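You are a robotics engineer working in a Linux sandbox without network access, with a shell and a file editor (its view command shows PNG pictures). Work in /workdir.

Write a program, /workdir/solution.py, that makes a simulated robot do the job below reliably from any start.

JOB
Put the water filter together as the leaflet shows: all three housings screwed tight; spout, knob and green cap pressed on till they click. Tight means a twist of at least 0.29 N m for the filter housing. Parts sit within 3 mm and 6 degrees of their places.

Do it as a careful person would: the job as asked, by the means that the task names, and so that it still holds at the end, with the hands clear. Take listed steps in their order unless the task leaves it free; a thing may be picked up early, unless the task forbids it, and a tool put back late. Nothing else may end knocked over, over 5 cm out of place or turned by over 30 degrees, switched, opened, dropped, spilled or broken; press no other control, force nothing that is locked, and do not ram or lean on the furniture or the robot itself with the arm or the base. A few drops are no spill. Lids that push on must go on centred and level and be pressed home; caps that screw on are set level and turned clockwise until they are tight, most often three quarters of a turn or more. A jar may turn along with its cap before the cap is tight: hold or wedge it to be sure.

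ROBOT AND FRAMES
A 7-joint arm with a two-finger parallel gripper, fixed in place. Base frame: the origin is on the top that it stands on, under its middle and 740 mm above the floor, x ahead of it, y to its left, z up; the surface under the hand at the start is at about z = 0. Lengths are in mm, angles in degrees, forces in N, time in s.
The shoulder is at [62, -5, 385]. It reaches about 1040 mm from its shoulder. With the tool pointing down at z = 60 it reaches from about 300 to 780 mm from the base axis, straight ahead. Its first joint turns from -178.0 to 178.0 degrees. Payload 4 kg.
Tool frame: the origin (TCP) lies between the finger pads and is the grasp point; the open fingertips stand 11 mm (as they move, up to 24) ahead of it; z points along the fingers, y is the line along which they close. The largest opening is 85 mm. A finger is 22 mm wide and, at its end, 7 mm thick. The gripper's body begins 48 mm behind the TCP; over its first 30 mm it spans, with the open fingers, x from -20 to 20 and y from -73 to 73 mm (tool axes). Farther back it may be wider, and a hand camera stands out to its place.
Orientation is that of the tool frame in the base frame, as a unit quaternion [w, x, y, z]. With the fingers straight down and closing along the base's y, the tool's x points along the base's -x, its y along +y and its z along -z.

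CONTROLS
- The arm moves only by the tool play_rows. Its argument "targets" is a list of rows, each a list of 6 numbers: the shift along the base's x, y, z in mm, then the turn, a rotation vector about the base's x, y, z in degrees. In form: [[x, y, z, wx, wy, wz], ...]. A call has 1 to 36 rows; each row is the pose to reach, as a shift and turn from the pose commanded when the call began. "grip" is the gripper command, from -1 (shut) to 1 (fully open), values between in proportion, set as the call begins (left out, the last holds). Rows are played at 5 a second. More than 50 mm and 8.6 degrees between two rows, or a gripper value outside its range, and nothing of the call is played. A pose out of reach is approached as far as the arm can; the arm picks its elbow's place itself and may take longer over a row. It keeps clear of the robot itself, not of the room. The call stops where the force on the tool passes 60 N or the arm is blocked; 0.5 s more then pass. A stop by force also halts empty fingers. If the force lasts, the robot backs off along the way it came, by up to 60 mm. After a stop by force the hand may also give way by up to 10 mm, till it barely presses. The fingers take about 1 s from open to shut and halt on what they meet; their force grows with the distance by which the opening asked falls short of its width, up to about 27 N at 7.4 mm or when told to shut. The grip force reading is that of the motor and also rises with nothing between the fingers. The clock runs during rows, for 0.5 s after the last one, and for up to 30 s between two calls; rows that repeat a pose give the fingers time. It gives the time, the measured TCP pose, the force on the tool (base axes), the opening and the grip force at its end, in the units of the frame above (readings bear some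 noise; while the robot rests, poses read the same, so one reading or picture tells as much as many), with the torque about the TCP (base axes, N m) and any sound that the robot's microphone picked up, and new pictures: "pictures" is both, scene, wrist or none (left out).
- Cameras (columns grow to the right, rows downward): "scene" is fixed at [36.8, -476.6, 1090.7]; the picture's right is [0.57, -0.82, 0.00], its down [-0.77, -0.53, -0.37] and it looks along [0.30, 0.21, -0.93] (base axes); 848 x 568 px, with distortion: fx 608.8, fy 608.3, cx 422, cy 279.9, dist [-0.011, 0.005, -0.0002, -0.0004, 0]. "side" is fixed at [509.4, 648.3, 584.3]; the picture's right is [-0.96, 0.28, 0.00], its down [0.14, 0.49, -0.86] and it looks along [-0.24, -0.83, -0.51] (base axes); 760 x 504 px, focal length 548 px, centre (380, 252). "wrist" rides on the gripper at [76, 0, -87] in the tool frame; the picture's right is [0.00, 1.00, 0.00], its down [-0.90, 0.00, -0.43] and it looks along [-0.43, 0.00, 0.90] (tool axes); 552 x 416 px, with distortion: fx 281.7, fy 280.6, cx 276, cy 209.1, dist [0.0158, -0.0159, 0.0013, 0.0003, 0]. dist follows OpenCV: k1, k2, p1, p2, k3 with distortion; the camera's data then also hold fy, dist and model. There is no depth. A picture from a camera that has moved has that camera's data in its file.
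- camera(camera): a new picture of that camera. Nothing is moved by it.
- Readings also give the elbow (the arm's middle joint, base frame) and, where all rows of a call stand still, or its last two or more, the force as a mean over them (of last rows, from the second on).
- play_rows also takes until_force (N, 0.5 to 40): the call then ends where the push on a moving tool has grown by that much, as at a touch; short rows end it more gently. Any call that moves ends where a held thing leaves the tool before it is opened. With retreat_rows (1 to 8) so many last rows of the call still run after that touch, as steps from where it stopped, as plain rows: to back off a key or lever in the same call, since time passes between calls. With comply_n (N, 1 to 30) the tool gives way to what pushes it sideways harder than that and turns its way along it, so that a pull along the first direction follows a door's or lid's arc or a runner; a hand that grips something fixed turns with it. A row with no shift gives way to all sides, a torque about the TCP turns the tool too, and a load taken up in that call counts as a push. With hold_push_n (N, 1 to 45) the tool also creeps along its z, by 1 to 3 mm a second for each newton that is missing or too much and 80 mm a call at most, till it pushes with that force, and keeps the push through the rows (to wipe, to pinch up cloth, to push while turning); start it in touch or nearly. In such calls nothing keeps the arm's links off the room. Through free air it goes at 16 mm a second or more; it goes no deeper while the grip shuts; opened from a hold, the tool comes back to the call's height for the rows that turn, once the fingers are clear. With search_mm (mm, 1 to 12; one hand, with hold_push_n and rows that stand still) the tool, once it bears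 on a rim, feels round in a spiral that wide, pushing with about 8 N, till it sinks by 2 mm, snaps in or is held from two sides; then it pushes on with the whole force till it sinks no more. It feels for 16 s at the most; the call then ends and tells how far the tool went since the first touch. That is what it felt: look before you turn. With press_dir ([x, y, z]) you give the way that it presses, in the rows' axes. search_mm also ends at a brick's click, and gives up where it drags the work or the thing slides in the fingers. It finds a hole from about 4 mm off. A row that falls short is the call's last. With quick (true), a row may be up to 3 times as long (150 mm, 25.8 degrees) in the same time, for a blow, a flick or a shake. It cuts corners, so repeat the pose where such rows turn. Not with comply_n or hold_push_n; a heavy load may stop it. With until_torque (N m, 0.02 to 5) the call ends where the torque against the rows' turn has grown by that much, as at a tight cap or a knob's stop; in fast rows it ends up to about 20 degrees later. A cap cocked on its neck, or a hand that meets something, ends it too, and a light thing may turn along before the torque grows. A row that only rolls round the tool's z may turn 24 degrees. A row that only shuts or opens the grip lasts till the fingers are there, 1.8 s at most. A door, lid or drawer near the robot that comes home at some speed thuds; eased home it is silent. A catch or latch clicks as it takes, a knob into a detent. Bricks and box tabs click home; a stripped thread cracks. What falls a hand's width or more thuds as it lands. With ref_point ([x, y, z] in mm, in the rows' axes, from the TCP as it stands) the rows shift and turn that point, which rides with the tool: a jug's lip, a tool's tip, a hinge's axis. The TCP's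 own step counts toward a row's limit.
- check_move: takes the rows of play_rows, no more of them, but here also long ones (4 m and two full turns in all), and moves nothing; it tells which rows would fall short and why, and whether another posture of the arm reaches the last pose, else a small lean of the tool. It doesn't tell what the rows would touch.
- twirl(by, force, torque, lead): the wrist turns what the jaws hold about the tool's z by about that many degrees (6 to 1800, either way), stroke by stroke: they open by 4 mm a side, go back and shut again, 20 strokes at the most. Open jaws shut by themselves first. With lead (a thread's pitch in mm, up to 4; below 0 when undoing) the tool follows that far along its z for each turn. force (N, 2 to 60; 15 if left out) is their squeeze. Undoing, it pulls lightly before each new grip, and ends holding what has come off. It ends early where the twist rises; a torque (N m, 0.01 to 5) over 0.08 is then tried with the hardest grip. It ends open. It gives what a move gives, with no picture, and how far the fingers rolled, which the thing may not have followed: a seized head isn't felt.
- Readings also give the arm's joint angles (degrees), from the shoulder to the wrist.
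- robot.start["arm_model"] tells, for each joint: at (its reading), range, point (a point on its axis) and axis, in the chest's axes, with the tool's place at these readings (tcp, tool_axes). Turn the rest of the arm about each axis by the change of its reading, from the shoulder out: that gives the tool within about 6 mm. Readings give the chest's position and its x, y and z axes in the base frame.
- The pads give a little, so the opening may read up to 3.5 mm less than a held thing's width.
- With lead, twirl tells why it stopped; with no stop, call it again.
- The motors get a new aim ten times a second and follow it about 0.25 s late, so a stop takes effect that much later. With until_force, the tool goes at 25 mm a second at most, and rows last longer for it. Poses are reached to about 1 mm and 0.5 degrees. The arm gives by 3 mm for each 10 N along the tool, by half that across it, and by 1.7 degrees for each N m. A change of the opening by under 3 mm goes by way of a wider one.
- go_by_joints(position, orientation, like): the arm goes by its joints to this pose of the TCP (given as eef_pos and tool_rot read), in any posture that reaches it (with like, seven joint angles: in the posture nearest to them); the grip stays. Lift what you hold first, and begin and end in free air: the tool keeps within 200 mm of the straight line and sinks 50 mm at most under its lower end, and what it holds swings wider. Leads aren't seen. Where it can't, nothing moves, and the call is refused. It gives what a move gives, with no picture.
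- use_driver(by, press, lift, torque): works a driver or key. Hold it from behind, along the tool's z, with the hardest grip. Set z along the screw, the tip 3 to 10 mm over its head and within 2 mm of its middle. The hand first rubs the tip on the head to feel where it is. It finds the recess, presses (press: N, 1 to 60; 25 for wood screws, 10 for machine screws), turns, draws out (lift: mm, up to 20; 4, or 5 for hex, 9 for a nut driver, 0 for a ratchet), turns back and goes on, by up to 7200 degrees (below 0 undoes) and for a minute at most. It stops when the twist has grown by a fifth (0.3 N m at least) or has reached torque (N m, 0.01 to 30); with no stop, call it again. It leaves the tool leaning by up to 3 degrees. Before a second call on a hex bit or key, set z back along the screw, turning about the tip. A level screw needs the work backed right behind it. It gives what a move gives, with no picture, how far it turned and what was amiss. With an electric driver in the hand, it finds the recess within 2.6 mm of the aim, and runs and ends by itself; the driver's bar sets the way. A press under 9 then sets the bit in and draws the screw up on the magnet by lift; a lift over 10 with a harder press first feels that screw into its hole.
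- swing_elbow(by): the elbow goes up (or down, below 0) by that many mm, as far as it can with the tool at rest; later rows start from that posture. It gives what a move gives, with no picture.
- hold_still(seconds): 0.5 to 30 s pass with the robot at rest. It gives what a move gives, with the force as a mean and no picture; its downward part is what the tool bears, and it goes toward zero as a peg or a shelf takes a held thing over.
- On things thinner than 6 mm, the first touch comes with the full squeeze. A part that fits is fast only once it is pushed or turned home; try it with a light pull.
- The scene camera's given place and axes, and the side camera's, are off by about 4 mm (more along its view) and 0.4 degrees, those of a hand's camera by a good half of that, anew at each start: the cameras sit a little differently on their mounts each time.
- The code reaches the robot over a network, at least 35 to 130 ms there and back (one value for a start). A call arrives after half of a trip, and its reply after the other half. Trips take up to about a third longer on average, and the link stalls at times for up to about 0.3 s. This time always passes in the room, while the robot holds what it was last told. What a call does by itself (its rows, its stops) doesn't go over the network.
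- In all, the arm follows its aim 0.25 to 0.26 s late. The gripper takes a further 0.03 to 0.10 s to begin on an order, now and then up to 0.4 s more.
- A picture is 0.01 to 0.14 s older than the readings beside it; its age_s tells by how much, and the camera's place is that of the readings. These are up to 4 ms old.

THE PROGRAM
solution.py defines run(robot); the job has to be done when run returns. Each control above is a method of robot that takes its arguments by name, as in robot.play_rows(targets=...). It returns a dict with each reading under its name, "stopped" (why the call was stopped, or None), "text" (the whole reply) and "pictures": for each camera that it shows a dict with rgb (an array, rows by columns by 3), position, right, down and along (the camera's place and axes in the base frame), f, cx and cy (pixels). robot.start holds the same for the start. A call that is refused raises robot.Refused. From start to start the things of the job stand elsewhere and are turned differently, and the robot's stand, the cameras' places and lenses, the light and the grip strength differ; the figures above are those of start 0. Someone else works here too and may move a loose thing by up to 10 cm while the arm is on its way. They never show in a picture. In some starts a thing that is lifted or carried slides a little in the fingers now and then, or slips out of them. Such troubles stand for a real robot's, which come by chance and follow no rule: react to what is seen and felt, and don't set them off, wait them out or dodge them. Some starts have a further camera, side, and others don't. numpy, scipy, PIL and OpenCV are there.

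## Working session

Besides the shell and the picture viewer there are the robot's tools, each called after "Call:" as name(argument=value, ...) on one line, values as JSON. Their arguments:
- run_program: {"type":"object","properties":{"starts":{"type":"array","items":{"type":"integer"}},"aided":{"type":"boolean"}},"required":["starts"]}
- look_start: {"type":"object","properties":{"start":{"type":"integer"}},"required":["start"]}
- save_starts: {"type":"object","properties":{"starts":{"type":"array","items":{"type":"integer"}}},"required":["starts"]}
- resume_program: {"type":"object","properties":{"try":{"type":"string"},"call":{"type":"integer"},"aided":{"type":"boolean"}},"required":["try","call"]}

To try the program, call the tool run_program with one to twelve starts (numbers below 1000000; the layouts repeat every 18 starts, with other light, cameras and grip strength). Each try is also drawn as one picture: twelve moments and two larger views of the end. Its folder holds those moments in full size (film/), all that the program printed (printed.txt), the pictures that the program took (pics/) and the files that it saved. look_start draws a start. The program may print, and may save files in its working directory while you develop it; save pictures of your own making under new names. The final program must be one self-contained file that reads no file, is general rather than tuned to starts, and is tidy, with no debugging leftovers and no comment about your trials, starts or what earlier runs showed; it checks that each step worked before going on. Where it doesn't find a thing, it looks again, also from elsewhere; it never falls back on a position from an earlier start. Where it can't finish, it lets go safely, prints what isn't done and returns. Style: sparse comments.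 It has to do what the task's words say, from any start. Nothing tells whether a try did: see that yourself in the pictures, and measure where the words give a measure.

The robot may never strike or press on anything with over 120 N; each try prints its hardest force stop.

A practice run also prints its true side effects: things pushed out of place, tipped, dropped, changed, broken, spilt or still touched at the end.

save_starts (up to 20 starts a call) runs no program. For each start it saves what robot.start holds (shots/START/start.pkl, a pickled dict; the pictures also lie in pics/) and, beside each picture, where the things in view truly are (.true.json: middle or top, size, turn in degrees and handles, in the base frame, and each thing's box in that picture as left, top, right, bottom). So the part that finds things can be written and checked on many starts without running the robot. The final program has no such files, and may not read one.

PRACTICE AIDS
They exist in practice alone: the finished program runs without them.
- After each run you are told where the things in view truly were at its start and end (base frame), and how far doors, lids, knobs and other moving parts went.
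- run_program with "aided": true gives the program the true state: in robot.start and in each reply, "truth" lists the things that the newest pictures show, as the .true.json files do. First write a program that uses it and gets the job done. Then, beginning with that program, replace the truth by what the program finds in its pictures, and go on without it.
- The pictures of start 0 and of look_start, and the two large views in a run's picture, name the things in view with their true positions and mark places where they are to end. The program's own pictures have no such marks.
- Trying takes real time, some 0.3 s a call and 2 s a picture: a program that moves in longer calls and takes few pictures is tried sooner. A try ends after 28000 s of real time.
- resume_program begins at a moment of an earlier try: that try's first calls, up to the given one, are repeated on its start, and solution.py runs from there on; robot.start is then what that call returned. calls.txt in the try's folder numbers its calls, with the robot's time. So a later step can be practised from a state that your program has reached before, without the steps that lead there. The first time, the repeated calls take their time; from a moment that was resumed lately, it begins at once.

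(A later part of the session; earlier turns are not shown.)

Call:
run_program(starts=[1808,1800,1801,1803,1805,1807], aided=true)

```text
start 1808: the program ran to its end; ended at 1540 s after 508 calls; force stops 0; side effects: none; picture: runs/023_start1808/film.png
truly, at the start (base frame, mm): water filter base middle [291.0, -82.0, 29.0], turned 96.0 degrees; sealing ring middle [219.0, 326.0, 14.0], turned -90.0 degrees; sediment cartridge middle [378.0, 248.0, 50.0], turned -169.0 degrees; cartridge stopper middle [349.0, 298.0, 12.0], turned -13.0 degrees; sealing ring middle [219.0, 245.0, 14.0], turned -90.0 degrees; carbon cartridge middle [418.0, -180.0, 46.0], turned -10.0 degrees; cartridge stopper middle [291.0, 192.0, 12.0], turned 69.0 degrees; sealing ring middle [219.0, 164.0, 14.0], turned -90.0 degrees; mineral cartridge middle [588.0, 217.0, 46.0], turned 2.0 degrees; cartridge stopper middle [367.0, 146.0, 12.0], turned -49.0 degrees; filter housing middle [551.0, -431.0, 60.0], turned 17.0 degrees; filter housing middle [425.0, -379.0, 64.0], turned 25.0 degrees; filter housing middle [574.0, -517.0, 60.0], turned -171.0 degrees; filter spout middle [294.0, -410.0, 74.0], turned -88.0 degrees; flow knob middle [118.0, -267.0, 10.0], turned -141.0 degrees; vent cap middle [231.0, -486.0, 11.0], turned 177.0 degrees
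truly, at the end (base frame, mm): water filter base middle [326.0, -80.0, 29.0], turned 104.0 degrees; sealing ring middle [347.0, -186.0, 42.0], turned 145.0 degrees; sediment cartridge middle [347.0, -187.0, 86.0], turned 134.0 degrees; cartridge stopper middle [347.0, -186.0, 133.0], turned -79.0 degrees; sealing ring middle [326.0, -102.0, 42.0], turned -175.0 degrees; carbon cartridge middle [327.0, -103.0, 86.0], turned 14.0 degrees; cartridge stopper middle [327.0, -103.0, 133.0], turned 33.0 degrees; sealing ring middle [307.0, -18.0, 42.0], turned -166.0 degrees; mineral cartridge middle [307.0, -19.0, 86.0], turned -105.0 degrees; cartridge stopper middle [307.0, -19.0, 133.0], turned -107.0 degrees; filter housing middle [327.0, -103.0, 103.0], turned 1.0 degrees; filter housing middle [347.0, -186.0, 103.0], turned 30.0 degrees; filter housing middle [306.0, -19.0, 103.0], turned 72.0 degrees; filter spout middle [269.0, 64.0, 111.0], turned 104.0 degrees; flow knob middle [341.0, 49.0, 51.0], turned -68.0 degrees; vent cap middle [393.0, -131.0, 47.0], turned -152.0 degrees
The water filter is put together. 508 calls; 1 troubles

start 1800: the program ran to its end; ended at 1366 s after 444 calls; force stops 0; side effects: none; picture: runs/023_start1800/film.png
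truly, at the start (base frame, mm): water filter base middle [327.0, -219.0, 29.0], turned -87.0 degrees; sealing ring middle [219.0, 226.0, 14.0], turned -90.0 degrees; sediment cartridge middle [332.0, 239.0, 50.0], turned -139.0 degrees; cartridge stopper middle [461.0, 6.0, 9.0], turned 11.0 degrees; sealing ring middle [219.0, 145.0, 14.0], turned -90.0 degrees; carbon cartridge middle [122.0, -190.0, 46.0], turned 59.0 degrees; cartridge stopper middle [308.0, 92.0, 12.0], turned -107.0 degrees; sealing ring middle [219.0, 64.0, 14.0], turned -90.0 degrees; mineral cartridge middle [402.0, 61.0, 50.0], turned 126.0 degrees; cartridge stopper middle [519.0, 61.0, 8.0], turned -2.0 degrees; filter housing middle [308.0, -598.0, 64.0], turned -24.0 degrees; filter housing middle [527.0, -487.0, 60.0], turned 166.0 degrees; filter housing middle [398.0, -596.0, 64.0], turned 167.0 degrees; filter spout middle [305.0, -505.0, 74.0], turned -90.0 degrees; flow knob middle [403.0, -691.0, 10.0], turned 132.0 degrees; vent cap middle [187.0, -577.0, 11.0], turned -133.0 degrees
truly, at the end (base frame, mm): water filter base middle [321.0, -220.0, 29.0], turned -87.0 degrees; sealing ring middle [320.0, -111.0, 42.0], turned -176.0 degrees; sediment cartridge middle [319.0, -111.0, 86.0], turned -146.0 degrees; cartridge stopper middle [325.0, -198.0, 133.0], turned -23.0 degrees; sealing ring middle [324.0, -198.0, 42.0], turned -116.0 degrees; carbon cartridge middle [325.0, -198.0, 86.0], turned 63.0 degrees; cartridge stopper middle [329.0, -284.0, 133.0], turned 136.0 degrees; sealing ring middle [329.0, -283.0, 42.0], turned -105.0 degrees; mineral cartridge middle [329.0, -283.0, 86.0], turned 19.0 degrees; cartridge stopper middle [319.0, -111.0, 133.0], turned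 -68.0 degrees; filter housing middle [329.0, -283.0, 103.0], turned -37.0 degrees; filter housing middle [319.0, -111.0, 103.0], turned 100.0 degrees; filter housing middle [324.0, -197.0, 103.0], turned 158.0 degrees; filter spout middle [350.0, -372.0, 111.0], turned -87.0 degrees; flow knob middle [282.0, -344.0, 51.0], turned -166.0 degrees; vent cap middle [264.0, -158.0, 47.0], turned -119.0 degrees
The water filter is put together. 444 calls; 2 troubles

start 1801: the program ran to its end; ended at 1301 s after 442 calls; force stops 0; side effects: none; picture: runs/023_start1801/film.png
truly, at the start (base frame, mm): water filter base middle [363.0, -123.0, 29.0], turned -95.0 degrees; sealing ring middle [219.0, 276.0, 14.0], turned -90.0 degrees; sediment cartridge middle [457.0, 229.0, 50.0], turned 75.0 degrees; cartridge stopper middle [75.0, 314.0, 8.0], turned -57.0 degrees; sealing ring middle [219.0, 195.0, 14.0], turned -90.0 degrees; carbon cartridge middle [441.0, 139.0, 50.0], turned -100.0 degrees; cartridge stopper middle [373.0, 83.0, 13.0], turned -158.0 degrees; sealing ring middle [219.0, 114.0, 14.0], turned -90.0 degrees; mineral cartridge middle [385.0, 280.0, 50.0], turned 21.0 degrees; cartridge stopper middle [312.0, 227.0, 12.0], turned -100.0 degrees; filter housing middle [408.0, -363.0, 64.0], turned -11.0 degrees; filter housing middle [186.0, -500.0, 64.0], turned 95.0 degrees; filter housing middle [394.0, -463.0, 64.0], turned -60.0 degrees; filter spout middle [269.0, -424.0, 74.0], turned -90.0 degrees; flow knob middle [191.0, -284.0, 10.0], turned -71.0 degrees; vent cap middle [525.0, -472.0, 7.0], turned -119.0 degrees
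truly, at the end (base frame, mm): water filter base middle [356.0, -123.0, 29.0], turned -96.0 degrees; sealing ring middle [370.0, -15.0, 42.0], turned -84.0 degrees; sediment cartridge middle [370.0, -15.0, 86.0], turned 70.0 degrees; cartridge stopper middle [362.0, -101.0, 133.0], turned 129.0 degrees; sealing ring middle [363.0, -101.0, 42.0], turned -145.0 degrees; carbon cartridge middle [362.0, -101.0, 86.0], turned -156.0 degrees; cartridge stopper middle [355.0, -186.0, 133.0], turned -173.0 degrees; sealing ring middle [354.0, -187.0, 42.0], turned -146.0 degrees; mineral cartridge middle [355.0, -187.0, 86.0], turned -124.0 degrees; cartridge stopper middle [370.0, -15.0, 133.0], turned -165.0 degrees; filter housing middle [371.0, -16.0, 103.0], turned 31.0 degrees; filter housing middle [354.0, -187.0, 103.0], turned 158.0 degrees; filter housing middle [362.0, -101.0, 103.0], turned -16.0 degrees; filter spout middle [362.0, -277.0, 111.0], turned -95.0 degrees; flow knob middle [299.0, -240.0, 51.0], turned -50.0 degrees; vent cap middle [309.0, -53.0, 47.0], turned -154.0 degrees
The water filter is put together. 442 calls; 1 troubles

start 1803: the program ran to its end; ended at 1443 s after 494 calls; force stops 0; side effects: none; picture: runs/023_start1803/film.png
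truly, at the start (base frame, mm): water filter base middle [309.0, -108.0, 29.0], turned -137.0 degrees; sealing ring middle [562.0, 252.0, 14.0], turned -135.0 degrees; sediment cartridge middle [517.0, -120.0, 46.0], turned 165.0 degrees; cartridge stopper middle [442.0, 367.0, 8.0], turned 74.0 degrees; sealing ring middle [505.0, 195.0, 14.0], turned -135.0 degrees; carbon cartridge middle [560.0, 18.0, 50.0], turned -121.0 degrees; cartridge stopper middle [796.0, -25.0, 8.0], turned 113.0 degrees; sealing ring middle [448.0, 137.0, 14.0], turned -135.0 degrees; mineral cartridge middle [684.0, -72.0, 46.0], turned 125.0 degrees; cartridge stopper middle [665.0, 148.0, 12.0], turned -100.0 degrees; filter housing middle [12.0, -240.0, 64.0], turned 105.0 degrees; filter housing middle [-35.0, -471.0, 60.0], turned 98.0 degrees; filter housing middle [225.0, -550.0, 60.0], turned -83.0 degrees; filter spout middle [94.0, -303.0, 74.0], turned -133.0 degrees; flow knob middle [150.0, -237.0, 14.0], turned 53.0 degrees; vent cap middle [102.0, -354.0, 11.0], turned -90.0 degrees
truly, at the end (base frame, mm): water filter base middle [307.0, -108.0, 29.0], turned -137.0 degrees; sealing ring middle [264.0, -154.0, 42.0], turned 102.0 degrees; sediment cartridge middle [389.0, -38.0, 86.0], turned 147.0 degrees; cartridge stopper middle [388.0, -38.0, 133.0], turned 67.0 degrees; sealing ring middle [326.0, -96.0, 42.0], turned -112.0 degrees; carbon cartridge middle [327.0, -96.0, 86.0], turned -158.0 degrees; cartridge stopper middle [326.0, -96.0, 133.0], turned -165.0 degrees; sealing ring middle [389.0, -38.0, 42.0], turned -57.0 degrees; mineral cartridge middle [263.0, -154.0, 86.0], turned 74.0 degrees; cartridge stopper middle [263.0, -154.0, 133.0], turned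 152.0 degrees; filter housing middle [263.0, -154.0, 103.0], turned 72.0 degrees; filter housing middle [326.0, -96.0, 103.0], turned 132.0 degrees; filter housing middle [390.0, -38.0, 103.0], turned -93.0 degrees; filter spout middle [209.0, -227.0, 111.0], turned -135.0 degrees; flow knob middle [187.0, -157.0, 51.0], turned 27.0 degrees; vent cap middle [319.0, -24.0, 47.0], turned -37.0 degrees
The water filter is put together. 493 calls; 1 troubles

start 1805: the program ran to its end; ended at 1207 s after 412 calls; force stops 0; side effects: none; picture: runs/023_start1805/film.png
truly, at the start (base frame, mm): water filter base middle [360.0, 31.0, 29.0], turned -91.0 degrees; sealing ring middle [219.0, 476.0, 14.0], turned -90.0 degrees; sediment cartridge middle [234.0, 220.0, 46.0], turned 160.0 degrees; cartridge stopper middle [359.0, 400.0, 12.0], turned 12.0 degrees; sealing ring middle [219.0, 395.0, 14.0], turned -90.0 degrees; carbon cartridge middle [318.0, 332.0, 50.0], turned -157.0 degrees; cartridge stopper middle [518.0, 368.0, 8.0], turned 155.0 degrees; sealing ring middle [219.0, 314.0, 14.0], turned -90.0 degrees; mineral cartridge middle [443.0, 227.0, 46.0], turned 142.0 degrees; cartridge stopper middle [151.0, 453.0, 8.0], turned -51.0 degrees; filter housing middle [407.0, -216.0, 64.0], turned -4.0 degrees; filter housing middle [412.0, -336.0, 64.0], turned -75.0 degrees; filter housing middle [575.0, -232.0, 60.0], turned -163.0 degrees; filter spout middle [305.0, -255.0, 74.0], turned -90.0 degrees; flow knob middle [256.0, -474.0, 10.0], turned 119.0 degrees; vent cap middle [97.0, -307.0, 7.0], turned -155.0 degrees
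truly, at the end (base frame, mm): water filter base middle [357.0, 31.0, 29.0], turned -92.0 degrees; sealing ring middle [360.0, -33.0, 42.0], turned -103.0 degrees; sediment cartridge middle [366.0, 140.0, 86.0], turned 108.0 degrees; cartridge stopper middle [366.0, 139.0, 133.0], turned -40.0 degrees; sealing ring middle [363.0, 53.0, 42.0], turned 107.0 degrees; carbon cartridge middle [363.0, 53.0, 86.0], turned 151.0 degrees; cartridge stopper middle [363.0, 53.0, 133.0], turned 83.0 degrees; sealing ring middle [366.0, 138.0, 42.0], turned -134.0 degrees; mineral cartridge middle [360.0, -32.0, 86.0], turned 130.0 degrees; cartridge stopper middle [360.0, -32.0, 133.0], turned -143.0 degrees; filter housing middle [366.0, 139.0, 103.0], turned -6.0 degrees; filter housing middle [363.0, 53.0, 103.0], turned -79.0 degrees; filter housing middle [360.0, -33.0, 103.0], turned -127.0 degrees; filter spout middle [373.0, -123.0, 111.0], turned -92.0 degrees; flow knob middle [308.0, -89.0, 51.0], turned 177.0 degrees; vent cap middle [306.0, 98.0, 47.0], turned -106.0 degrees
The water filter is put together. 412 calls; 0 troubles

start 1807: the program ran to its end; ended at 1569 s after 549 calls; force stops 0; side effects: none; picture: runs/023_start1807/film.png
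truly, at the start (base frame, mm): water filter base middle [327.0, -196.0, 29.0], turned 97.0 degrees; sealing ring middle [219.0, 226.0, 14.0], turned -90.0 degrees; sediment cartridge middle [339.0, 223.0, 50.0], turned 23.0 degrees; cartridge stopper middle [275.0, 215.0, 12.0], turned 93.0 degrees; sealing ring middle [219.0, 145.0, 14.0], turned -90.0 degrees; carbon cartridge middle [417.0, 92.0, 50.0], turned -54.0 degrees; cartridge stopper middle [381.0, 7.0, 9.0], turned -105.0 degrees; sealing ring middle [219.0, 64.0, 14.0], turned -90.0 degrees; mineral cartridge middle [498.0, 60.0, 46.0], turned 170.0 degrees; cartridge stopper middle [363.0, 163.0, 12.0], turned 92.0 degrees; filter housing middle [116.0, -341.0, 60.0], turned 164.0 degrees; filter housing middle [249.0, -598.0, 64.0], turned 9.0 degrees; filter housing middle [238.0, -470.0, 64.0], turned -48.0 degrees; filter spout middle [305.0, -505.0, 74.0], turned -90.0 degrees; flow knob middle [100.0, -513.0, 10.0], turned 112.0 degrees; vent cap middle [262.0, -679.0, 7.0], turned 173.0 degrees
truly, at the end (base frame, mm): water filter base middle [327.0, -195.0, 29.0], turned 97.0 degrees; sealing ring middle [336.0, -303.0, 42.0], turned -94.0 degrees; sediment cartridge middle [335.0, -303.0, 86.0], turned -139.0 degrees; cartridge stopper middle [325.0, -217.0, 133.0], turned -1.0 degrees; sealing ring middle [325.0, -218.0, 42.0], turned -103.0 degrees; carbon cartridge middle [326.0, -218.0, 86.0], turned -57.0 degrees; cartridge stopper middle [314.0, -132.0, 133.0], turned -151.0 degrees; mineral cartridge middle [314.0, -132.0, 86.0], turned 4.0 degrees; cartridge stopper middle [336.0, -303.0, 133.0], turned 20.0 degrees; filter housing middle [325.0, -218.0, 103.0], turned 161.0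 degrees; filter housing middle [315.0, -132.0, 103.0], turned 86.0 degrees; filter housing middle [336.0, -303.0, 103.0], turned -17.0 degrees; filter spout middle [288.0, -46.0, 111.0], turned 98.0 degrees; flow knob middle [358.0, -69.0, 51.0], turned -130.0 degrees; vent cap middle [388.0, -253.0, 47.0], turned -139.0 degrees; water filter leaflet middle [590.0, -190.0, 133.0], turned -90.0 degrees
The water filter is put together. 548 calls; 4 troubles
```

```bash
cd /workdir && python3 -m dev.sus runs/023_* | cut -c1-190
```

```text
== runs/023_start1800
survey 57.9 mount [ 0.4 -1.9  0.9] [ 0.08  0.34 -0.11] bias [-0.7  0.4  0. ] missing []
   RING  113 280.4 SLID [-0.2 0.1 0.7] gap 57.0 F [ 0.4 -0.8 0.6]
   RING  126 304.6 NEIGHBOUR stopper gap 73.9 F [-0.2 0. 0.5]
   RING  held ring [134] score 0.94 seen 1.0 p [-0.4 0.1 0.2 6.2 0.2 0. ] lean 8 same 0.21 err [ 0.8 -0.4 0.2] true tilt 8
   RING  134 318.5 SLID [-0.3 0.3 2. ] gap 57.5 F [ 0.6 -0.5 0. ]
Trying again, as the ring is held awkwardly.
   Tryin  held ring [137] score 0.95 seen 1.0 p [ 0. 0.1 -0. 0.3 11.9 0. ] lean 0 same 0.94 err [ 1.4 0. -0.2] true tilt 1
   Tryin  138 328.0 lowered 3: [-0.3 0.6 10.8] gap 57.5 F [-0.4 0.3 1. ] stop
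   Tryin  inspect ring [142, 144, 146, 149] score 0.72 seen 4.0 p [ 0. 0.2 1.1 0.2 -0.3 -4.2] lean 0 worth 0.52 err [-88.3 -19.4 1.1] true tilt 0
   RING  hover ring [153] score 0.01 seen 1.0 p [-0. 0.1 0. 0. 0. 0. ] lean 0 err [-88.3 -19.3 1.1] true tilt 0
Trying again, as the ring is not where it was.
   SEDIM  held sediment cartridge [199] score 0.91 seen 0.8 p [3.9 0.1 2.5 0. 8.5 0. ] lean 1 same 0.88 err [0.4 0.3 1.2] true tilt 0
   CARBO  held carbon cartridge [217] score 0.90 seen 0.8 p [ 2.2 0. -1.2 0. 11.5 0. ] lean 0 same 0.90 err [ 1. -0. 0.9] true tilt 0
   HOUSI  held housing [348] score 0.69 seen 0.9 p [ 4.3 0.2 -2.1 0.1 -3. 0. ] lean 0 same 0.68 err [-0.2 -0.5 0.9] true tilt 0
   HOUSI  base base [360, 362] score 0.88 seen 1.2 p [-0.3 -3.5 0. 0. 0. 1.3] lean 0
The water filter is put together.
== runs/023_start1801
survey 47.8 mount [1.6 0.3 1.7] [-0.07 -0.08  0.2 ] bias [-0.1 -0.4  0. ] missing []
   VENT  37 107.3 lowered 3: [-0.1 -0.3 7.1] gap 17.2 F [ 1.7 -0.1 1.5] stop
   VENT  ~ 38 play_rows stopped in row 8: it sank and bears again, or is held from two sides; the commanded pose is now the measured one snap
   VENT  38 109.8 felt: [ 1.1 0.2 -0.5] gap 17.2 F [ 1.8 -0.1 4.4] stop
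   KNOB  hover knob [53] score 0.21 seen 1.0 p [1.7 1.1 0. 0. 0. 0. ] lean 0 err [-25.8 -78.9 0. ] true tilt 0
Trying again, as the knob is not where it was.
   KNOB  held knob [93] score 0.84 seen 0.8 p [3.1 0.1 1.1 0. 0. 0. ] lean 0 same 0.51 err [ 1.7 -0.4 2.3] true tilt 0
   KNOB  93 259.3 SLID [ 1. -0.4 2.9] gap 25.6 F [ 0.2 0.5 -0.6]
   KNOB  99 270.7 lowered 3: [ 0.4 -0.5 10.6] gap 25.6 F [1.1 0.2 0.1] stop
   KNOB  ~ 100 play_rows stopped in row 8: it sank and bears again, or is held from two sides; the commanded pose is now the measured one snap
   KNOB  100 273.0 felt: [ 1.1 -0.6 2.5] gap 25.6 F [1.6 0.6 4. ] stop
   KNOB  101 276.5 lowered 17: [ 1.1 -0.6 2.5] gap 25.6 F [-0.5 0.1 0.9] stop
   RING  117 306.7 SLID [-0.1 -0.2 0.8] gap 57.2 F [0. 0.7 0.3]
   RING  140 360.2 lowered 3: [-1.2 0.4 4.4] gap 57.1 F [ 0.4 -0.1 0.7] stop
   RING  156 385.9 SLID [1.4 0.1 2. ] gap 57.5 F [-0.4 0.8 0.5]
   CARBO  held carbon cartridge [203] score 0.93 seen 0.8 p [ 6.8 0. -8.9 0. -6.1 0. ] lean 0 same 0.91 err [ 0.1 -0.1 0.7] true tilt 0
   MINER  held mineral cartridge [225] score 0.90 seen 0.9 p [ 4.9 0. -4.9 0.4 -6. 0. ] lean 1 same 0.80 err [ 0.1 0.6 -0.1] true tilt 1
   STOPP  held stopper [313] score 0.52 seen 0.7 p [-1.6 -0.1 -0.6 0. 0. 0. ] lean 0 same 0.51 err [ 0.3 0.7 -0.1] true tilt 5
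   HOUSI  held housing [335] score 0.84 seen 0.9 p [ 2. -0. -4.6 0.1 6. 0. ] lean 0 same 0.82 err [0.5 0.9 1.2] true tilt 0
   HOUSI  base base [347, 349] score 0.94 seen 1.2 p [-0.2 -3.4 0. 0. 0. 0.7] lean 0
   SPOUT  held spout [434] score 0.67 seen 0.5 p [ 0.6 0.1 -1. 0.1 1.5 0. ] lean 7 same 0.64 err [ 0.1 -1.3 4.4] true tilt 0
The water filter is put together.
== runs/023_start1803
survey 63.0 mount [0.1 1.5 1.3] [ 0.05 -0.21  0.13] bias [-0.6  0.2 -0. ] missing []
   KNOB  held knob [66] score 0.80 seen 0.9 p [3.8 0.2 1.1 0. 0. 0. ] lean 0 same 0.69 err [ 2.1 -2.1 2.3] true tilt 0
   RING  held ring [85] score 0.95 seen 1.0 p [-0.1 0.1 -0.8 0.2 -6.8 0. ] lean 1 same 0.80 err [ 1. -0.1 0.3] true tilt 0
   RING  85 218.8 SLID [-0.1 -0.1 0.8] gap 57.3 F [-0.7 0. -0.9]
   RING  106 257.6 SLID [-0.3 -0. 0.8] gap 56.7 F [-0.5 1.2 -0.1]
   SEDIM  held sediment cartridge [148] score 0.93 seen 0.8 p [ 2.4 0.2 1.1 -0.1 -3.5 0. ] lean 1 same 0.91 err [1.7 0.2 0.7] true tilt 0
   CARBO  held carbon cartridge [168] score 0.94 seen 0.8 p [ 8.8 0.3 -6.5 0.6 -8.8 0. ] lean 1 same 0.90 err [ 0.2 -0.7 -0.2] true tilt 1
   MINER  held mineral cartridge [189] score 0.95 seen 0.8 p [ 3.4 0.2 0.2 0.2 17.4 0. ] lean 1 same 0.93 err [ 1.1 -0.6 0.8] true tilt 0
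   HOUSI  held housing [324] score 0.72 seen 0.9 p [ 4.7 0.1 -4.8 -0. -2.8 0. ] lean 0 same 0.69 err [ 1.4 -0.2 1.4] true tilt 0
   HOUSI  ~ 350 play_rows stopped in row 3: the held thing left the tool; the commanded pose is now the measured one
Trying again, as a part slipped out of the fingers.
   HOUSI  374 1039.2 MOVE housing from lean 90 to 90 cost 54 gap 85.1 F [-0.5 0.9 0.6]
   HOUSI  hover housing [378] score 0.69 seen 1.0 p [-0.3 0.5 0. 0. 0. 0.1] lean 90 err [-1.6 2.6 0.3] true tilt 90
   HOUSI  held housing [389] score 0.48 seen 0.7 p [0.3 0.2 0.8 0.1 6.7 0. ] lean 89 same 0.40 err [4.9 0.8 2.2] true tilt 94
   HOUSI  390 1103.0 lowered 3: [ 0.5 -0.3 6.3] gap 57.5 F [ 1.1 0. -1.4] stop
   HOUSI  401 1121.6 MOVE housing from lean 90 to 0 cost 97 gap 65.4 F [-0.5 0.2 -0.3]
   HOUSI  416 1166.5 SLID [3.1 2.1 1.3] gap 57.5 F [ 0.6 -0.8 -2.3]
   HOUSI  419 1174.9 lowered 3: [0. 0.4 2.7] gap 57.5 F [ 0.1 0.3 -0.1] stop
   SPOUT  inspect spout [462, 464, 466, 469] score 0.63 seen 3.9 p [ 3.5 0.4 0.6 0.8 -0.6 1.6] lean 3 worth 0.49 err [-5.4 4.5 -1.1] true tilt 3
   SPOUT  hover spout [473] score 0.54 seen 1.0 p [-1.6 -1.6 0. 0. 0. 0. ] lean 3 err [-7. 2.9 -1.1] true tilt 3
   SPOUT  481 1419.7 SLID [2.7 1.3 1.2] gap 9.8 F [ 0.3 -0.2 -0.2]
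   SPOUT  486 1431.4 lowered 3: [-0.1 0.2 17.1] gap 9.8 F [0.4 0. 0.5] stop
   SPOUT  ~ 487 play_rows stopped in row 8: it sank and bears again, or is held from two sides; the commanded pose is now the measured one snap
   SPOUT  487 1434.3 felt: [-0.5 -1. 0.7] gap 9.8 F [-0.2 -0.4 2.2] stop
   SPOUT  seated spout [491] score 0.92 seen 0.9 p [ 0.3 -0.2 -0.3 0. 0. 2.2] lean 0 err [ 0.2 -0.3 -0.8] true tilt 0
The water filter is put together.
== runs/023_start1805
survey 57.9 mount [0.2 0.4 0. ] [ 0.16  0.07 -0.18] bias [ 0.2  0.9 -0.1] missing []
   KNOB  held knob [67] score 0.82 seen 0.8 p [3.4 0. 1.2 0. 0. 0. ] lean 0 same 0.82 err [-0.9 -1.7 1.9] true tilt 0
   KNOB  72 190.6 lowered 3: [0. 1. 9.3] gap 25.7 F [ 0.1 -1.5 0.3] stop
   KNOB  ~ 73 play_rows stopped in row 8: it sank and bears again, or is held from two sides; the commanded pose is now the measured one snap
   KNOB  73 193.0 felt: [-0.2 0. 1.4] gap 25.7 F [-0.7 -1.3 4. ] stop
   RING  92 227.8 SLID [-0.4 -0. 0.1] gap 57.2 F [ 0.4 -1.4 -0.4]
   RING  held ring [94] score 0.91 seen 1.0 p [ 0. 0. 0. -0. 9.4 0. ] lean 0 same 0.90 err [-0. -1.2 -0.3] true tilt 1
   RING  113 263.2 SLID [-0.3 0.3 0.9] gap 57.1 F [-0.4 -1.2 0.9]
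   RING  116 276.7 SLID [-0.4 0.2 0.5] gap 57.1 F [-0.3 0.3 -0.1]
   RING  held ring [118] score 0.95 seen 1.0 p [ 0.3 -0. -0.5 -0. -11.2 0. ] lean 1 same 0.93 err [-0.4 -0.5 0.2] true tilt 1
   RING  137 314.2 SLID [-0.1 0.1 0.8] gap 57.0 F [ 0.1 -0.2 0.2]
   MINER  held mineral cartridge [202] score 0.97 seen 0.8 p [ 1.3 0. -1. 0. -6.3 0. ] lean 0 same 0.94 err [-0.8 -0.4 0.9] true tilt 0
   STOPP  held stopper [289] score 0.54 seen 0.7 p [-0.3 -0. -0.5 0. 0. 0. ] lean 0 same 0.48 err [ 0.4 -1.8 0.3] true tilt 1
   HOUSI  held housing [338] score 0.72 seen 0.9 p [ 4.9 -0.1 -4.7 -0.2 -2.7 0. ] lean 0 same 0.65 err [-0.2 -0.6 0.2] true tilt 0
   HOUSI  held housing [367] score 0.61 seen 0.9 p [ 6.2 -0.1 -2.3 0.1 -2.8 0. ] lean 0 same 0.62 err [-0.5 -1.2 0.1] true tilt 0
   HOUSI  base base [380, 382] score 0.85 seen 0.7 p [ 0.7 -2.3 0. 0. 0. -1.1] lean 0
The water filter is put together.
== runs/023_start1807
survey 57.7 mount [-0.1 -0.5  1.8] [-0.08 -0.14 -0.18] bias [-0.2  0.5 -0.1] missing []
   VENT  41 137.1 lowered 17: [ 0.4 -0.7 -4.2] gap 17.7 F [-0.4 -0.4 1. ] stop
   VENT  held vent cap [44] score 0.59 seen 1.0 p [-2.6 -0.1 -1. 0. 0. 0. ] lean 0 same 0.06 err [ 0.1 1.9 -2.8] true tilt 0
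   VENT  44 139.3 SLID [-0.2 2.6 1.1] gap 17.7 F [-0.2 -0.5 0.4]
   VENT  held vent cap [52] score 0.65 seen 1.0 p [ 0.3 0.1 -0.3 0. 0. 0. ] lean 0 same 0.65 err [-1.6 -1.1 -2.3] true tilt 0
   VENT  55 166.4 lowered 3: [-0.6 -0.4 4.5] gap 17.7 F [-0.6 -0.7 0.7] stop
   VENT  held vent cap [59] score 0.65 seen 1.0 p [ 0.3 0.1 -0.4 0. 0. 0. ] lean 0 same 0.65 err [-1.1 -1.5 -3. ] true tilt 0
   VENT  64 189.2 lowered 3: [-0.5 -0.5 4.5] gap 17.7 F [-1.8 -0.7 1.5] stop
Trying again, as the vent cap did not go on.
   Tryin  held vent cap [69] score 0.57 seen 1.0 p [ 0.1 -0.1 -0.3 0. 0. 0. ] lean 0 same 0.54 err [-1.7 -0.6 -3.4] true tilt 0
   Tryin  70 206.6 lowered 3: [ 0.3 -0.3 -2.9] gap 17.7 F [-0.1 -0.2 0.2] stop
   Tryin  86 248.2 hole 0.42 0.04 gap 25.6 F [-1.2 -0.2 0.2]
   VENT  106 295.7 lowered 17: [ 0.4 0.2 -4.1] gap 17.8 F [ 0.9 -0.3 0.9] stop
   RING  153 388.4 SLID [-0.1 -0.1 0.3] gap 57.1 F [-1. -0.2 0.1]
   RING  held ring [176] score 0.92 seen 1.0 p [-0.2 -0. -0.6 -0.8 -6.4 0. ] lean 1 same 0.84 err [ 0.3 -0.5 -0.5] true tilt 1
   RING  194 468.2 SLID [0.3 0.1 0.9] gap 57.8 F [0. 0.1 0.1]
Trying again, as the ring is held awkwardly.
   Tryin  held ring [197] score 0.96 seen 1.0 p [ 0.3 0.1 -0.4 0.6 -17.7 0. ] lean 1 same 0.94 err [ 0.3 -0.6 0.1] true tilt 1
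   Tryin  198 478.2 lowered 3: [0.2 0.1 7.7] gap 57.8 F [0.3 0.8 0.5] stop
   RING  hover ring [221] score 0.00 seen 1.0 p [-0.3 0.2 0. 0. 0. 0. ] lean 0 err [ 65.1 -50. 1.2] true tilt 0
Trying again, as the ring is not where it was.
   RING  ~ 253 go_by_joints the held thing left the tool; the commanded pose is now the measured one
Trying again, as a move ended early: the held thing left the tool; the commanded pose is now the measured one.
   CARBO  held carbon cartridge [312] score 0.98 seen 0.8 p [ 2.3 0.1 0.1 0.2 -5.9 0. ] lean 0 same 0.98 err [-0.4 -0.5 0.3] true tilt 0
   MINER  held mineral cartridge [333] score 0.94 seen 0.8 p [-0. 0.1 -0. 0.2 11.2 0. ] lean 1 same 0.91 err [-0.4 -0.3 0.5] true tilt 0
   STOPP  held stopper [367] score 0.66 seen 0.7 p [-2.1 0.2 -0.6 0. 0. 0. ] lean 0 same 0.54 err [ 0.2 -0.4 -0.5] true tilt 3
   HOUSI  held housing [447] score 0.71 seen 0.9 p [ 5.9 0.1 -6.3 -0.1 -2.8 0. ] lean 0 same 0.58 err [ 0.9 -0.5 1.3] true tilt 0
   HOUSI  held housing [500] score 0.67 seen 0.8 p [-3.3 0.1 3.3 -0.3 3.2 0. ] lean 0 same 0.63 err [-0.2 0.1 0.2] true tilt 0
   SPOUT  541 1545.4 lowered 3: [ 0.5 0.1 21.2] gap 9.9 F [ 0.7 -1.5 0.8] stop
   SPOUT  ~ 542 play_rows stopped in row 8: it sank and bears again, or is held from two sides; the commanded pose is now the measured one snap
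   SPOUT  542 1560.1 felt: [1.4 2.4 2. ] gap 9.9 F [-0.4 -0.3 6.3] stop
   SPOUT  543 1562.9 lowered 17: [1.2 1.9 1.9] gap 9.9 F [-1.2 -0.9 0.2] stop
The water filter is put together.
== runs/023_start1808
survey 64.6 mount [-1.5  1.1 -1.4] [ 0.15 -0.15  0.26] bias [0.4 0.3 0.1] missing []
   VENT  28 106.5 MOVE carbon cartridge from lean 0 to 0 cost 2 gap 85.3 F [-0.5 -0.1 -0.3]
   VENT  held carbon cartridge [39] score 0.98 seen 0.8 p [ -0.3 0.2 -1.3 -0. -11.9 0. ] lean 0 same 0.96 err [-0.6 -0. 0.4] true tilt 0
   VENT  55 175.6 SLIDE [32. 0. 0.] cost 81 [-21. 46. 2. 128. 1. 20. 7.] tilt 165 [14.88137674] gap 43.1 F [-0.7 -0.6 -0.6]
   VENT  63 191.2 slid [33. -0.4 -0.5] gap 47.1 F [-9.7 -3. 0.4]
   VENT  base base [67, 69] score 0.99 seen 2.0 p [3.2 7.7 0. 0. 0. 5.9] lean 0
   VENT  73 231.7 SLIDE [12. 0. 0.] cost 71 [-17. 47. 3. 124. 2. 24. 9.] tilt 165 [10.33612532] gap 59.0 F [ 1.1 0. -0.4]
   VENT  82 248.6 slid [14.4 -0.1 -0.6] gap 47.0 F [-8.5 -0.5 0.2]
   VENT  base base [86, 88] score 0.98 seen 2.0 p [1.9 3.7 0. 0. 0. 2.4] lean 0
   VENT  104 304.8 lowered 17: [ 0.4 -0.9 -4.3] gap 17.5 F [ 0.8 -0.3 1.4] stop
   KNOB  hover knob [119] score 0.26 seen 1.0 p [-2.2 0.6 0. 0. 0. 0. ] lean 0 err [-54. -14.4 0. ] true tilt 0
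Trying again, as the knob is not where it was.
   RING  212 556.3 SLID [ 0.9 -0.9 0.7] gap 57.2 F [-0.1 -0.1 -0.4]
   RING  231 588.9 SLID [-0.4 -0.2 0.4] gap 57.3 F [-0.1 -0.6 0.5]
   CARBO  held carbon cartridge [274] score 0.95 seen 0.9 p [ 4. 0.2 -1.8 -0.1 -6.2 0. ] lean 0 same 0.94 err [-0.8 -0.8 0.2] true tilt 0
   MINER  held mineral cartridge [298] score 0.88 seen 0.9 p [ 2.4 0.2 1.4 -0. -0.4 0. ] lean 0 same 0.84 err [-0.4 -0.5 0.7] true tilt 0
   HOUSI  held housing [404] score 0.80 seen 0.9 p [ 4.4 0.3 -2.7 -0. -3. 0. ] lean 0 same 0.76 err [-1.1 -0.5 0.8] true tilt 0
The water filter is put together.
```

```bash
cd /workdir && sed -n 2,110p runs/023_start1807/log.txt | sed 's/stopped in row [0-9]*: the force on the tool changed.*got/force/; s/  */ /g' | grep -v "base base" | cut -c1-175
```

```text
VENT CAP 21 57.7
 hover vent cap [26] score 0.94 seen 1.0 p [ 0.5 -0.5 0. 0. 0. 0. ] lean 0 err [ 0.3 -0.6 0.2] true tilt 0
 31 110.8 shut gap 17.7 F [ 0.2 -0. -0.1] 
 held vent cap [36] score 0.74 seen 1.0 p [-0.1 -0. -0.1 0. 0. 0. ] lean 0 same 0.73 err [ 0.4 -0.1 -0.9] true tilt 0
 40 131.7 lowered 3: [ 0.1 -0. 1. ] gap 17.7 F [ 0.7 -0.5 0.1] stop
 41 137.1 lowered 17: [ 0.4 -0.7 -4.2] gap 17.7 F [-0.4 -0.4 1. ] stop
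 held vent cap [44] score 0.59 seen 1.0 p [-2.6 -0.1 -1. 0. 0. 0. ] lean 0 same 0.06 err [ 0.1 1.9 -2.8] true tilt 0
 44 139.3 SLID [-0.2 2.6 1.1] gap 17.7 F [-0.2 -0.5 0.4] 
 held vent cap [46] score 0.66 seen 1.0 p [ 0.3 0. -0.4 0. 0. 0. ] lean 0 same 0.63 err [-0.3 0.7 -2.2] true tilt 0
 held vent cap [52] score 0.65 seen 1.0 p [ 0.3 0.1 -0.3 0. 0. 0. ] lean 0 same 0.65 err [-1.6 -1.1 -2.3] true tilt 0
 55 166.4 lowered 3: [-0.6 -0.4 4.5] gap 17.7 F [-0.6 -0.7 0.7] stop
 56 172.6 lowered 20: [-0.8 -0.8 -2.1] gap 17.7 F [-0.7 -0.8 2.1] stop
 held vent cap [59] score 0.65 seen 1.0 p [ 0.3 0.1 -0.4 0. 0. 0. ] lean 0 same 0.65 err [-1.1 -1.5 -3. ] true tilt 0
 64 189.2 lowered 3: [-0.5 -0.5 4.5] gap 17.7 F [-1.8 -0.7 1.5] stop
 65 196.0 lowered 23: [-0.8 -0.7 -2.2] gap 17.7 F [-0.9 -0.9 2.5] stop
Trying again, as the vent cap did not go on.
 held vent cap [69] score 0.57 seen 1.0 p [ 0.1 -0.1 -0.3 0. 0. 0. ] lean 0 same 0.54 err [-1.7 -0.6 -3.4] true tilt 0
 70 206.6 lowered 3: [ 0.3 -0.3 -2.9] gap 17.7 F [-0.1 -0.2 0.2] stop
 inspect vent cap [74, 76, 78, 86] score 0.89 seen 4.0 p [1. 3.2 0. 0. 0. 0. ] lean 0 worth 0.85 err [ 0. -0.8 0.2] true tilt 0
 86 248.2 hole 0.42 0.04 gap 25.6 F [-1.2 -0.2 0.2] 
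VENT CAP 86 248.2
 hover vent cap [92] score 0.97 seen 1.0 p [0. 0.5 0. 0. 0. 0. ] lean 0 err [ 0.1 -0.3 0.2] true tilt 0
 99 278.5 shut gap 17.9 F [-0.1 0. 0. ] 
 held vent cap [103] score 0.82 seen 1.0 p [-0.7 0.1 0.3 0. 0. 0. ] lean 0 same 0.78 err [ 0.2 -0.2 -1.1] true tilt 0
 105 290.7 lowered 3: [-0.2 0.8 1. ] gap 17.9 F [-0.1 0.6 -0.1] stop
 ~ 106 play_rows force snap
 106 295.7 lowered 17: [ 0.4 0.2 -4.1] gap 17.8 F [ 0.9 -0.3 0.9] stop
 seated vent cap [109] score 1.00 seen 1.0 p [ 0.1 -0.5 -0.1 0. 0. 0. ] lean 0 err [0.2 0. 0.1] true tilt 0
KNOB 109 298.2
 inspect knob [112, 114, 116, 118] score 0.82 seen 4.0 p [ 0.1 -0.4 0.4 0.3 0.1 -0.4] lean 0 worth 0.78 err [-0. 0. 0.4] true tilt 0
 hover knob [121] score 0.83 seen 1.0 p [0.3 0.1 0. 0. 0. 0. ] lean 0 err [0.2 0.1 0.4] true tilt 0
 127 334.9 shut gap 26.0 F [0. 0. 0.3] 
 held knob [132] score 0.87 seen 0.8 p [ 0.2 0. -0.9 0. 0. 0. ] lean 0 same 0.79 err [-0.3 -1.5 1.7] true tilt 0
 ~ 134 play_rows force snap
 134 350.6 lowered 3: [ 0.1 -0.6 0.8] gap 26.0 F [-0.6 -1.8 -1.2] stop
 135 353.8 lowered 17: [ 0.1 -0.6 0.7] gap 26.0 F [-1. -0.4 1. ] stop
 seated knob [138] score 0.90 seen 1.0 p [-0.4 0. 1.4 0. 0. 0. ] lean 0 err [ 0.1 -0.8 0.4] true tilt 0
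RING 138 356.3
 hover ring [143] score 0.84 seen 1.0 p [ 0.5 -0.3 0. 0. 0. 0. ] lean 0 err [ 0.1 -0.7 -0. ] true tilt 0
 147 377.6 shut gap 57.1 F [ 0.1 -0.2 0. ] 
 held ring [153] score 0.88 seen 1.0 p [ 0.2 0. -0.3 -1.2 1.5 0. ] lean 2 same 0.72 err [-0.3 -0.7 0.5] true tilt 1
 153 388.4 SLID [-0.1 -0.1 0.3] gap 57.1 F [-1. -0.2 0.1] 
 held ring [155] score 0.84 seen 1.0 p [ 0.1 0. -0.1 0.1 2.8 0. ] lean 0 same 0.83 err [ 0.3 -0.7 0.5] true tilt 1
 157 396.5 lowered 3: [ 0.4 0.2 -0.2] gap 57.1 F [-0.1 0. -0.2] 
 seated ring [160] score 0.85 seen 0.5 p [-0.2 -0.7 0.4 0.1 -0.4 0. ] lean 0 err [-0.1 -0.7 0.4] true tilt 0
RING 160 399.0
 hover ring [165] score 0.86 seen 1.0 p [ 0.6 -0.3 0. 0. 0. 0. ] lean 0 err [ 0.4 -0.6 -0. ] true tilt 0
 171 425.9 shut gap 57.0 F [-0.1 0.1 0.1] 
 held ring [176] score 0.92 seen 1.0 p [-0.2 -0. -0.6 -0.8 -6.4 0. ] lean 1 same 0.84 err [ 0.3 -0.5 -0.5] true tilt 1
 179 443.1 lowered 3: [ 0.1 -0.4 -0.2] gap 57.0 F [-0.8 -1. -0.3] 
 seated ring [182] score 0.88 seen 0.5 p [ 0.3 -0.2 0.5 -0.1 -0.3 0. ] lean 0 err [0.3 0.1 0.5] true tilt 0
RING 182 445.6
 hover ring [186] score 0.69 seen 1.0 p [ 0. -0.8 0. 0. 0. 0. ] lean 0 err [ 0.1 -1.2 -0. ] true tilt 0
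 190 461.9 shut gap 57.8 F [-1.5 0.6 0.2] 
 held ring [194] score 0.97 seen 1.0 p [ 0.2 0.1 -0.9 2.1 -3. 0. ] lean 4 same 0.43 err [-0.2 -0.7 -0.5] true tilt 3
 194 468.2 SLID [0.3 0.1 0.9] gap 57.8 F [0. 0.1 0.1] 
Trying again, as the ring is held awkwardly.
 held ring [197] score 0.96 seen 1.0 p [ 0.3 0.1 -0.4 0.6 -17.7 0. ] lean 1 same 0.94 err [ 0.3 -0.6 0.1] true tilt 1
 198 478.2 lowered 3: [0.2 0.1 7.7] gap 57.8 F [0.3 0.8 0.5] stop
 inspect ring [202, 205, 207, 215] score 0.95 seen 4.0 p [ 0.1 0.1 1.2 -0. 0.2 -0.8] lean 0 worth 0.91 err [ 0.4 -0.2 1.2] true tilt 0
RING 215 519.7
 hover ring [221] score 0.00 seen 1.0 p [-0.3 0.2 0. 0. 0. 0. ] lean 0 err [ 65.1 -50. 1.2] true tilt 0
Trying again, as the ring is not where it was.
RING 222 539.6
 again ring [229, 231] score 1.00 seen 2.0 p [-1. 6. -2.5 -1. 1.5 4.8] lean 2 worth 0.91 err [ 0.3 -0.2 1.5] true tilt 0
 inspect ring [233, 236, 239, 241] score 0.93 seen 4.0 p [ 1.7 -1.2 -6.8 0.2 0.1 -6.9] lean 0 worth 0.90 err [ 0. -0.4 1.2] true tilt 0
RING 241 588.3
 hover ring [246] score 0.97 seen 1.0 p [ 0.3 -0.3 0. 0. 0. 0. ] lean 0 err [ 0.3 -0.7 1.2] true tilt 0
 250 609.8 shut gap 56.6 F [ 0.4 -0.2 4.3] 
 ~ 253 go_by_joints the held thing left the tool; the commanded pose is now the measured one 
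Trying again, as a move ended early: the held thing left the tool; the commanded pose is now the measured one.
RING 255 619.6
 inspect ring [258, 260, 262, 265] score 0.83 seen 3.2 p [ 1.1 1.3 -0.1 11.3 -8.5 5.6] lean 14 worth 0.76 err [ 0.2 -0.4 0.9] true tilt 15
RING 265 642.5
 hover ring [268] score 0.96 seen 0.6 p [0.5 0.3 0. 0. 0. 0. ] lean 14 err [ 0.7 -0.1 0.9] true tilt 15
 272 657.0 shut gap 57.7 F [-0.1 0.1 -0. ] 
 held ring [275] score 0.90 seen 1.0 p [ 0.8 -0. 0.4 -0.9 -5.7 0. ] lean 1 same 0.77 err [ 0.3 -0.6 0.9] true tilt 1
 277 670.1 lowered 3: [ 0.1 -0. 0.4] gap 57.2 F [0.4 0.1 0.4] 
 seated ring [280] score 0.92 seen 0.5 p [-0.2 -0.4 0.4 -0.1 0. 0. ] lean 0 err [ 0.6 -0.8 0.4] true tilt 0
SEDIMENT CARTRIDGE 280 672.6
 hover sediment cartridge [284] score 0.80 seen 1.0 p [ 1.1 -0.5 0. 0. 0. 0. ] lean 0 err [ 0.7 -0.6 0. ] true tilt 0
 289 690.0 shut gap 35.7 F [0. 0.2 0.2] 
 held sediment cartridge [293] score 0.91 seen 0.8 p [ 0.2 0.1 -0.4 -0. -0.2 0. ] lean 0 same 0.88 err [-0.1 -0.3 0.1] true tilt 0
 296 709.8 lowered 3: [ 0.3 -0.1 0.2] gap 35.7 F [-0.8 0. -0.8] stop
 297 712.3 lowered 10: [ 0.3 -0.2 0.2] gap 35.7 F [-0.4 0.1 0.6] stop
 seated sediment cartridge [300] score 0.93 seen 0.8 p [-0.4 0.3 0.4 0. 0. 0. ] lean 0 err [-0. -0.9 0.4] true tilt 0
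CARBON CARTRIDGE 300 714.8
 hover carbon cartridge [304] score 0.99 seen 1.0 p [0.5 0.3 0. 0. 0. 0. ] lean 0 err [-0.7 0.1 0. ] true tilt 0
 308 730.0 shut gap 34.6 F [ 0.2 -0. 0. ] 
 held carbon cartridge [312] score 0.98 seen 0.8 p [ 2.3 0.1 0.1 0.2 -5.9 0. ] lean 0 same 0.98 err [-0.4 -0.5 0.3] true tilt 0
 314 746.2 lowered 3: [ 0.3 -0.2 0.2] gap 34.6 F [ 1.1 -0.8 0.5] stop
 315 748.6 lowered 10: [0.4 0. 0.1] gap 34.6 F [ 0.6 -0.1 0.2] stop
 seated carbon cartridge [318] score 0.98 seen 0.8 p [-0. -0.5 0. 0. 0. 0. ] lean 0 err [-0.2 -0. 0. ] true tilt 0
MINERAL CARTRIDGE 318 751.1
 hover mineral cartridge [322] score 0.88 seen 1.0 p [ 0.7 -0.4 0. 0. 0. 0. ] lean 0 err [ 0.2 -0.6 0. ] true tilt 0
 329 776.9 shut gap 35.8 F [0.1 0.3 0.8] 
 held mineral cartridge [333] score 0.94 seen 0.8 p [-0. 0.1 -0. 0.2 11.2 0. ] lean 1 same 0.91 err [-0.4 -0.3 0.5] true tilt 0
```

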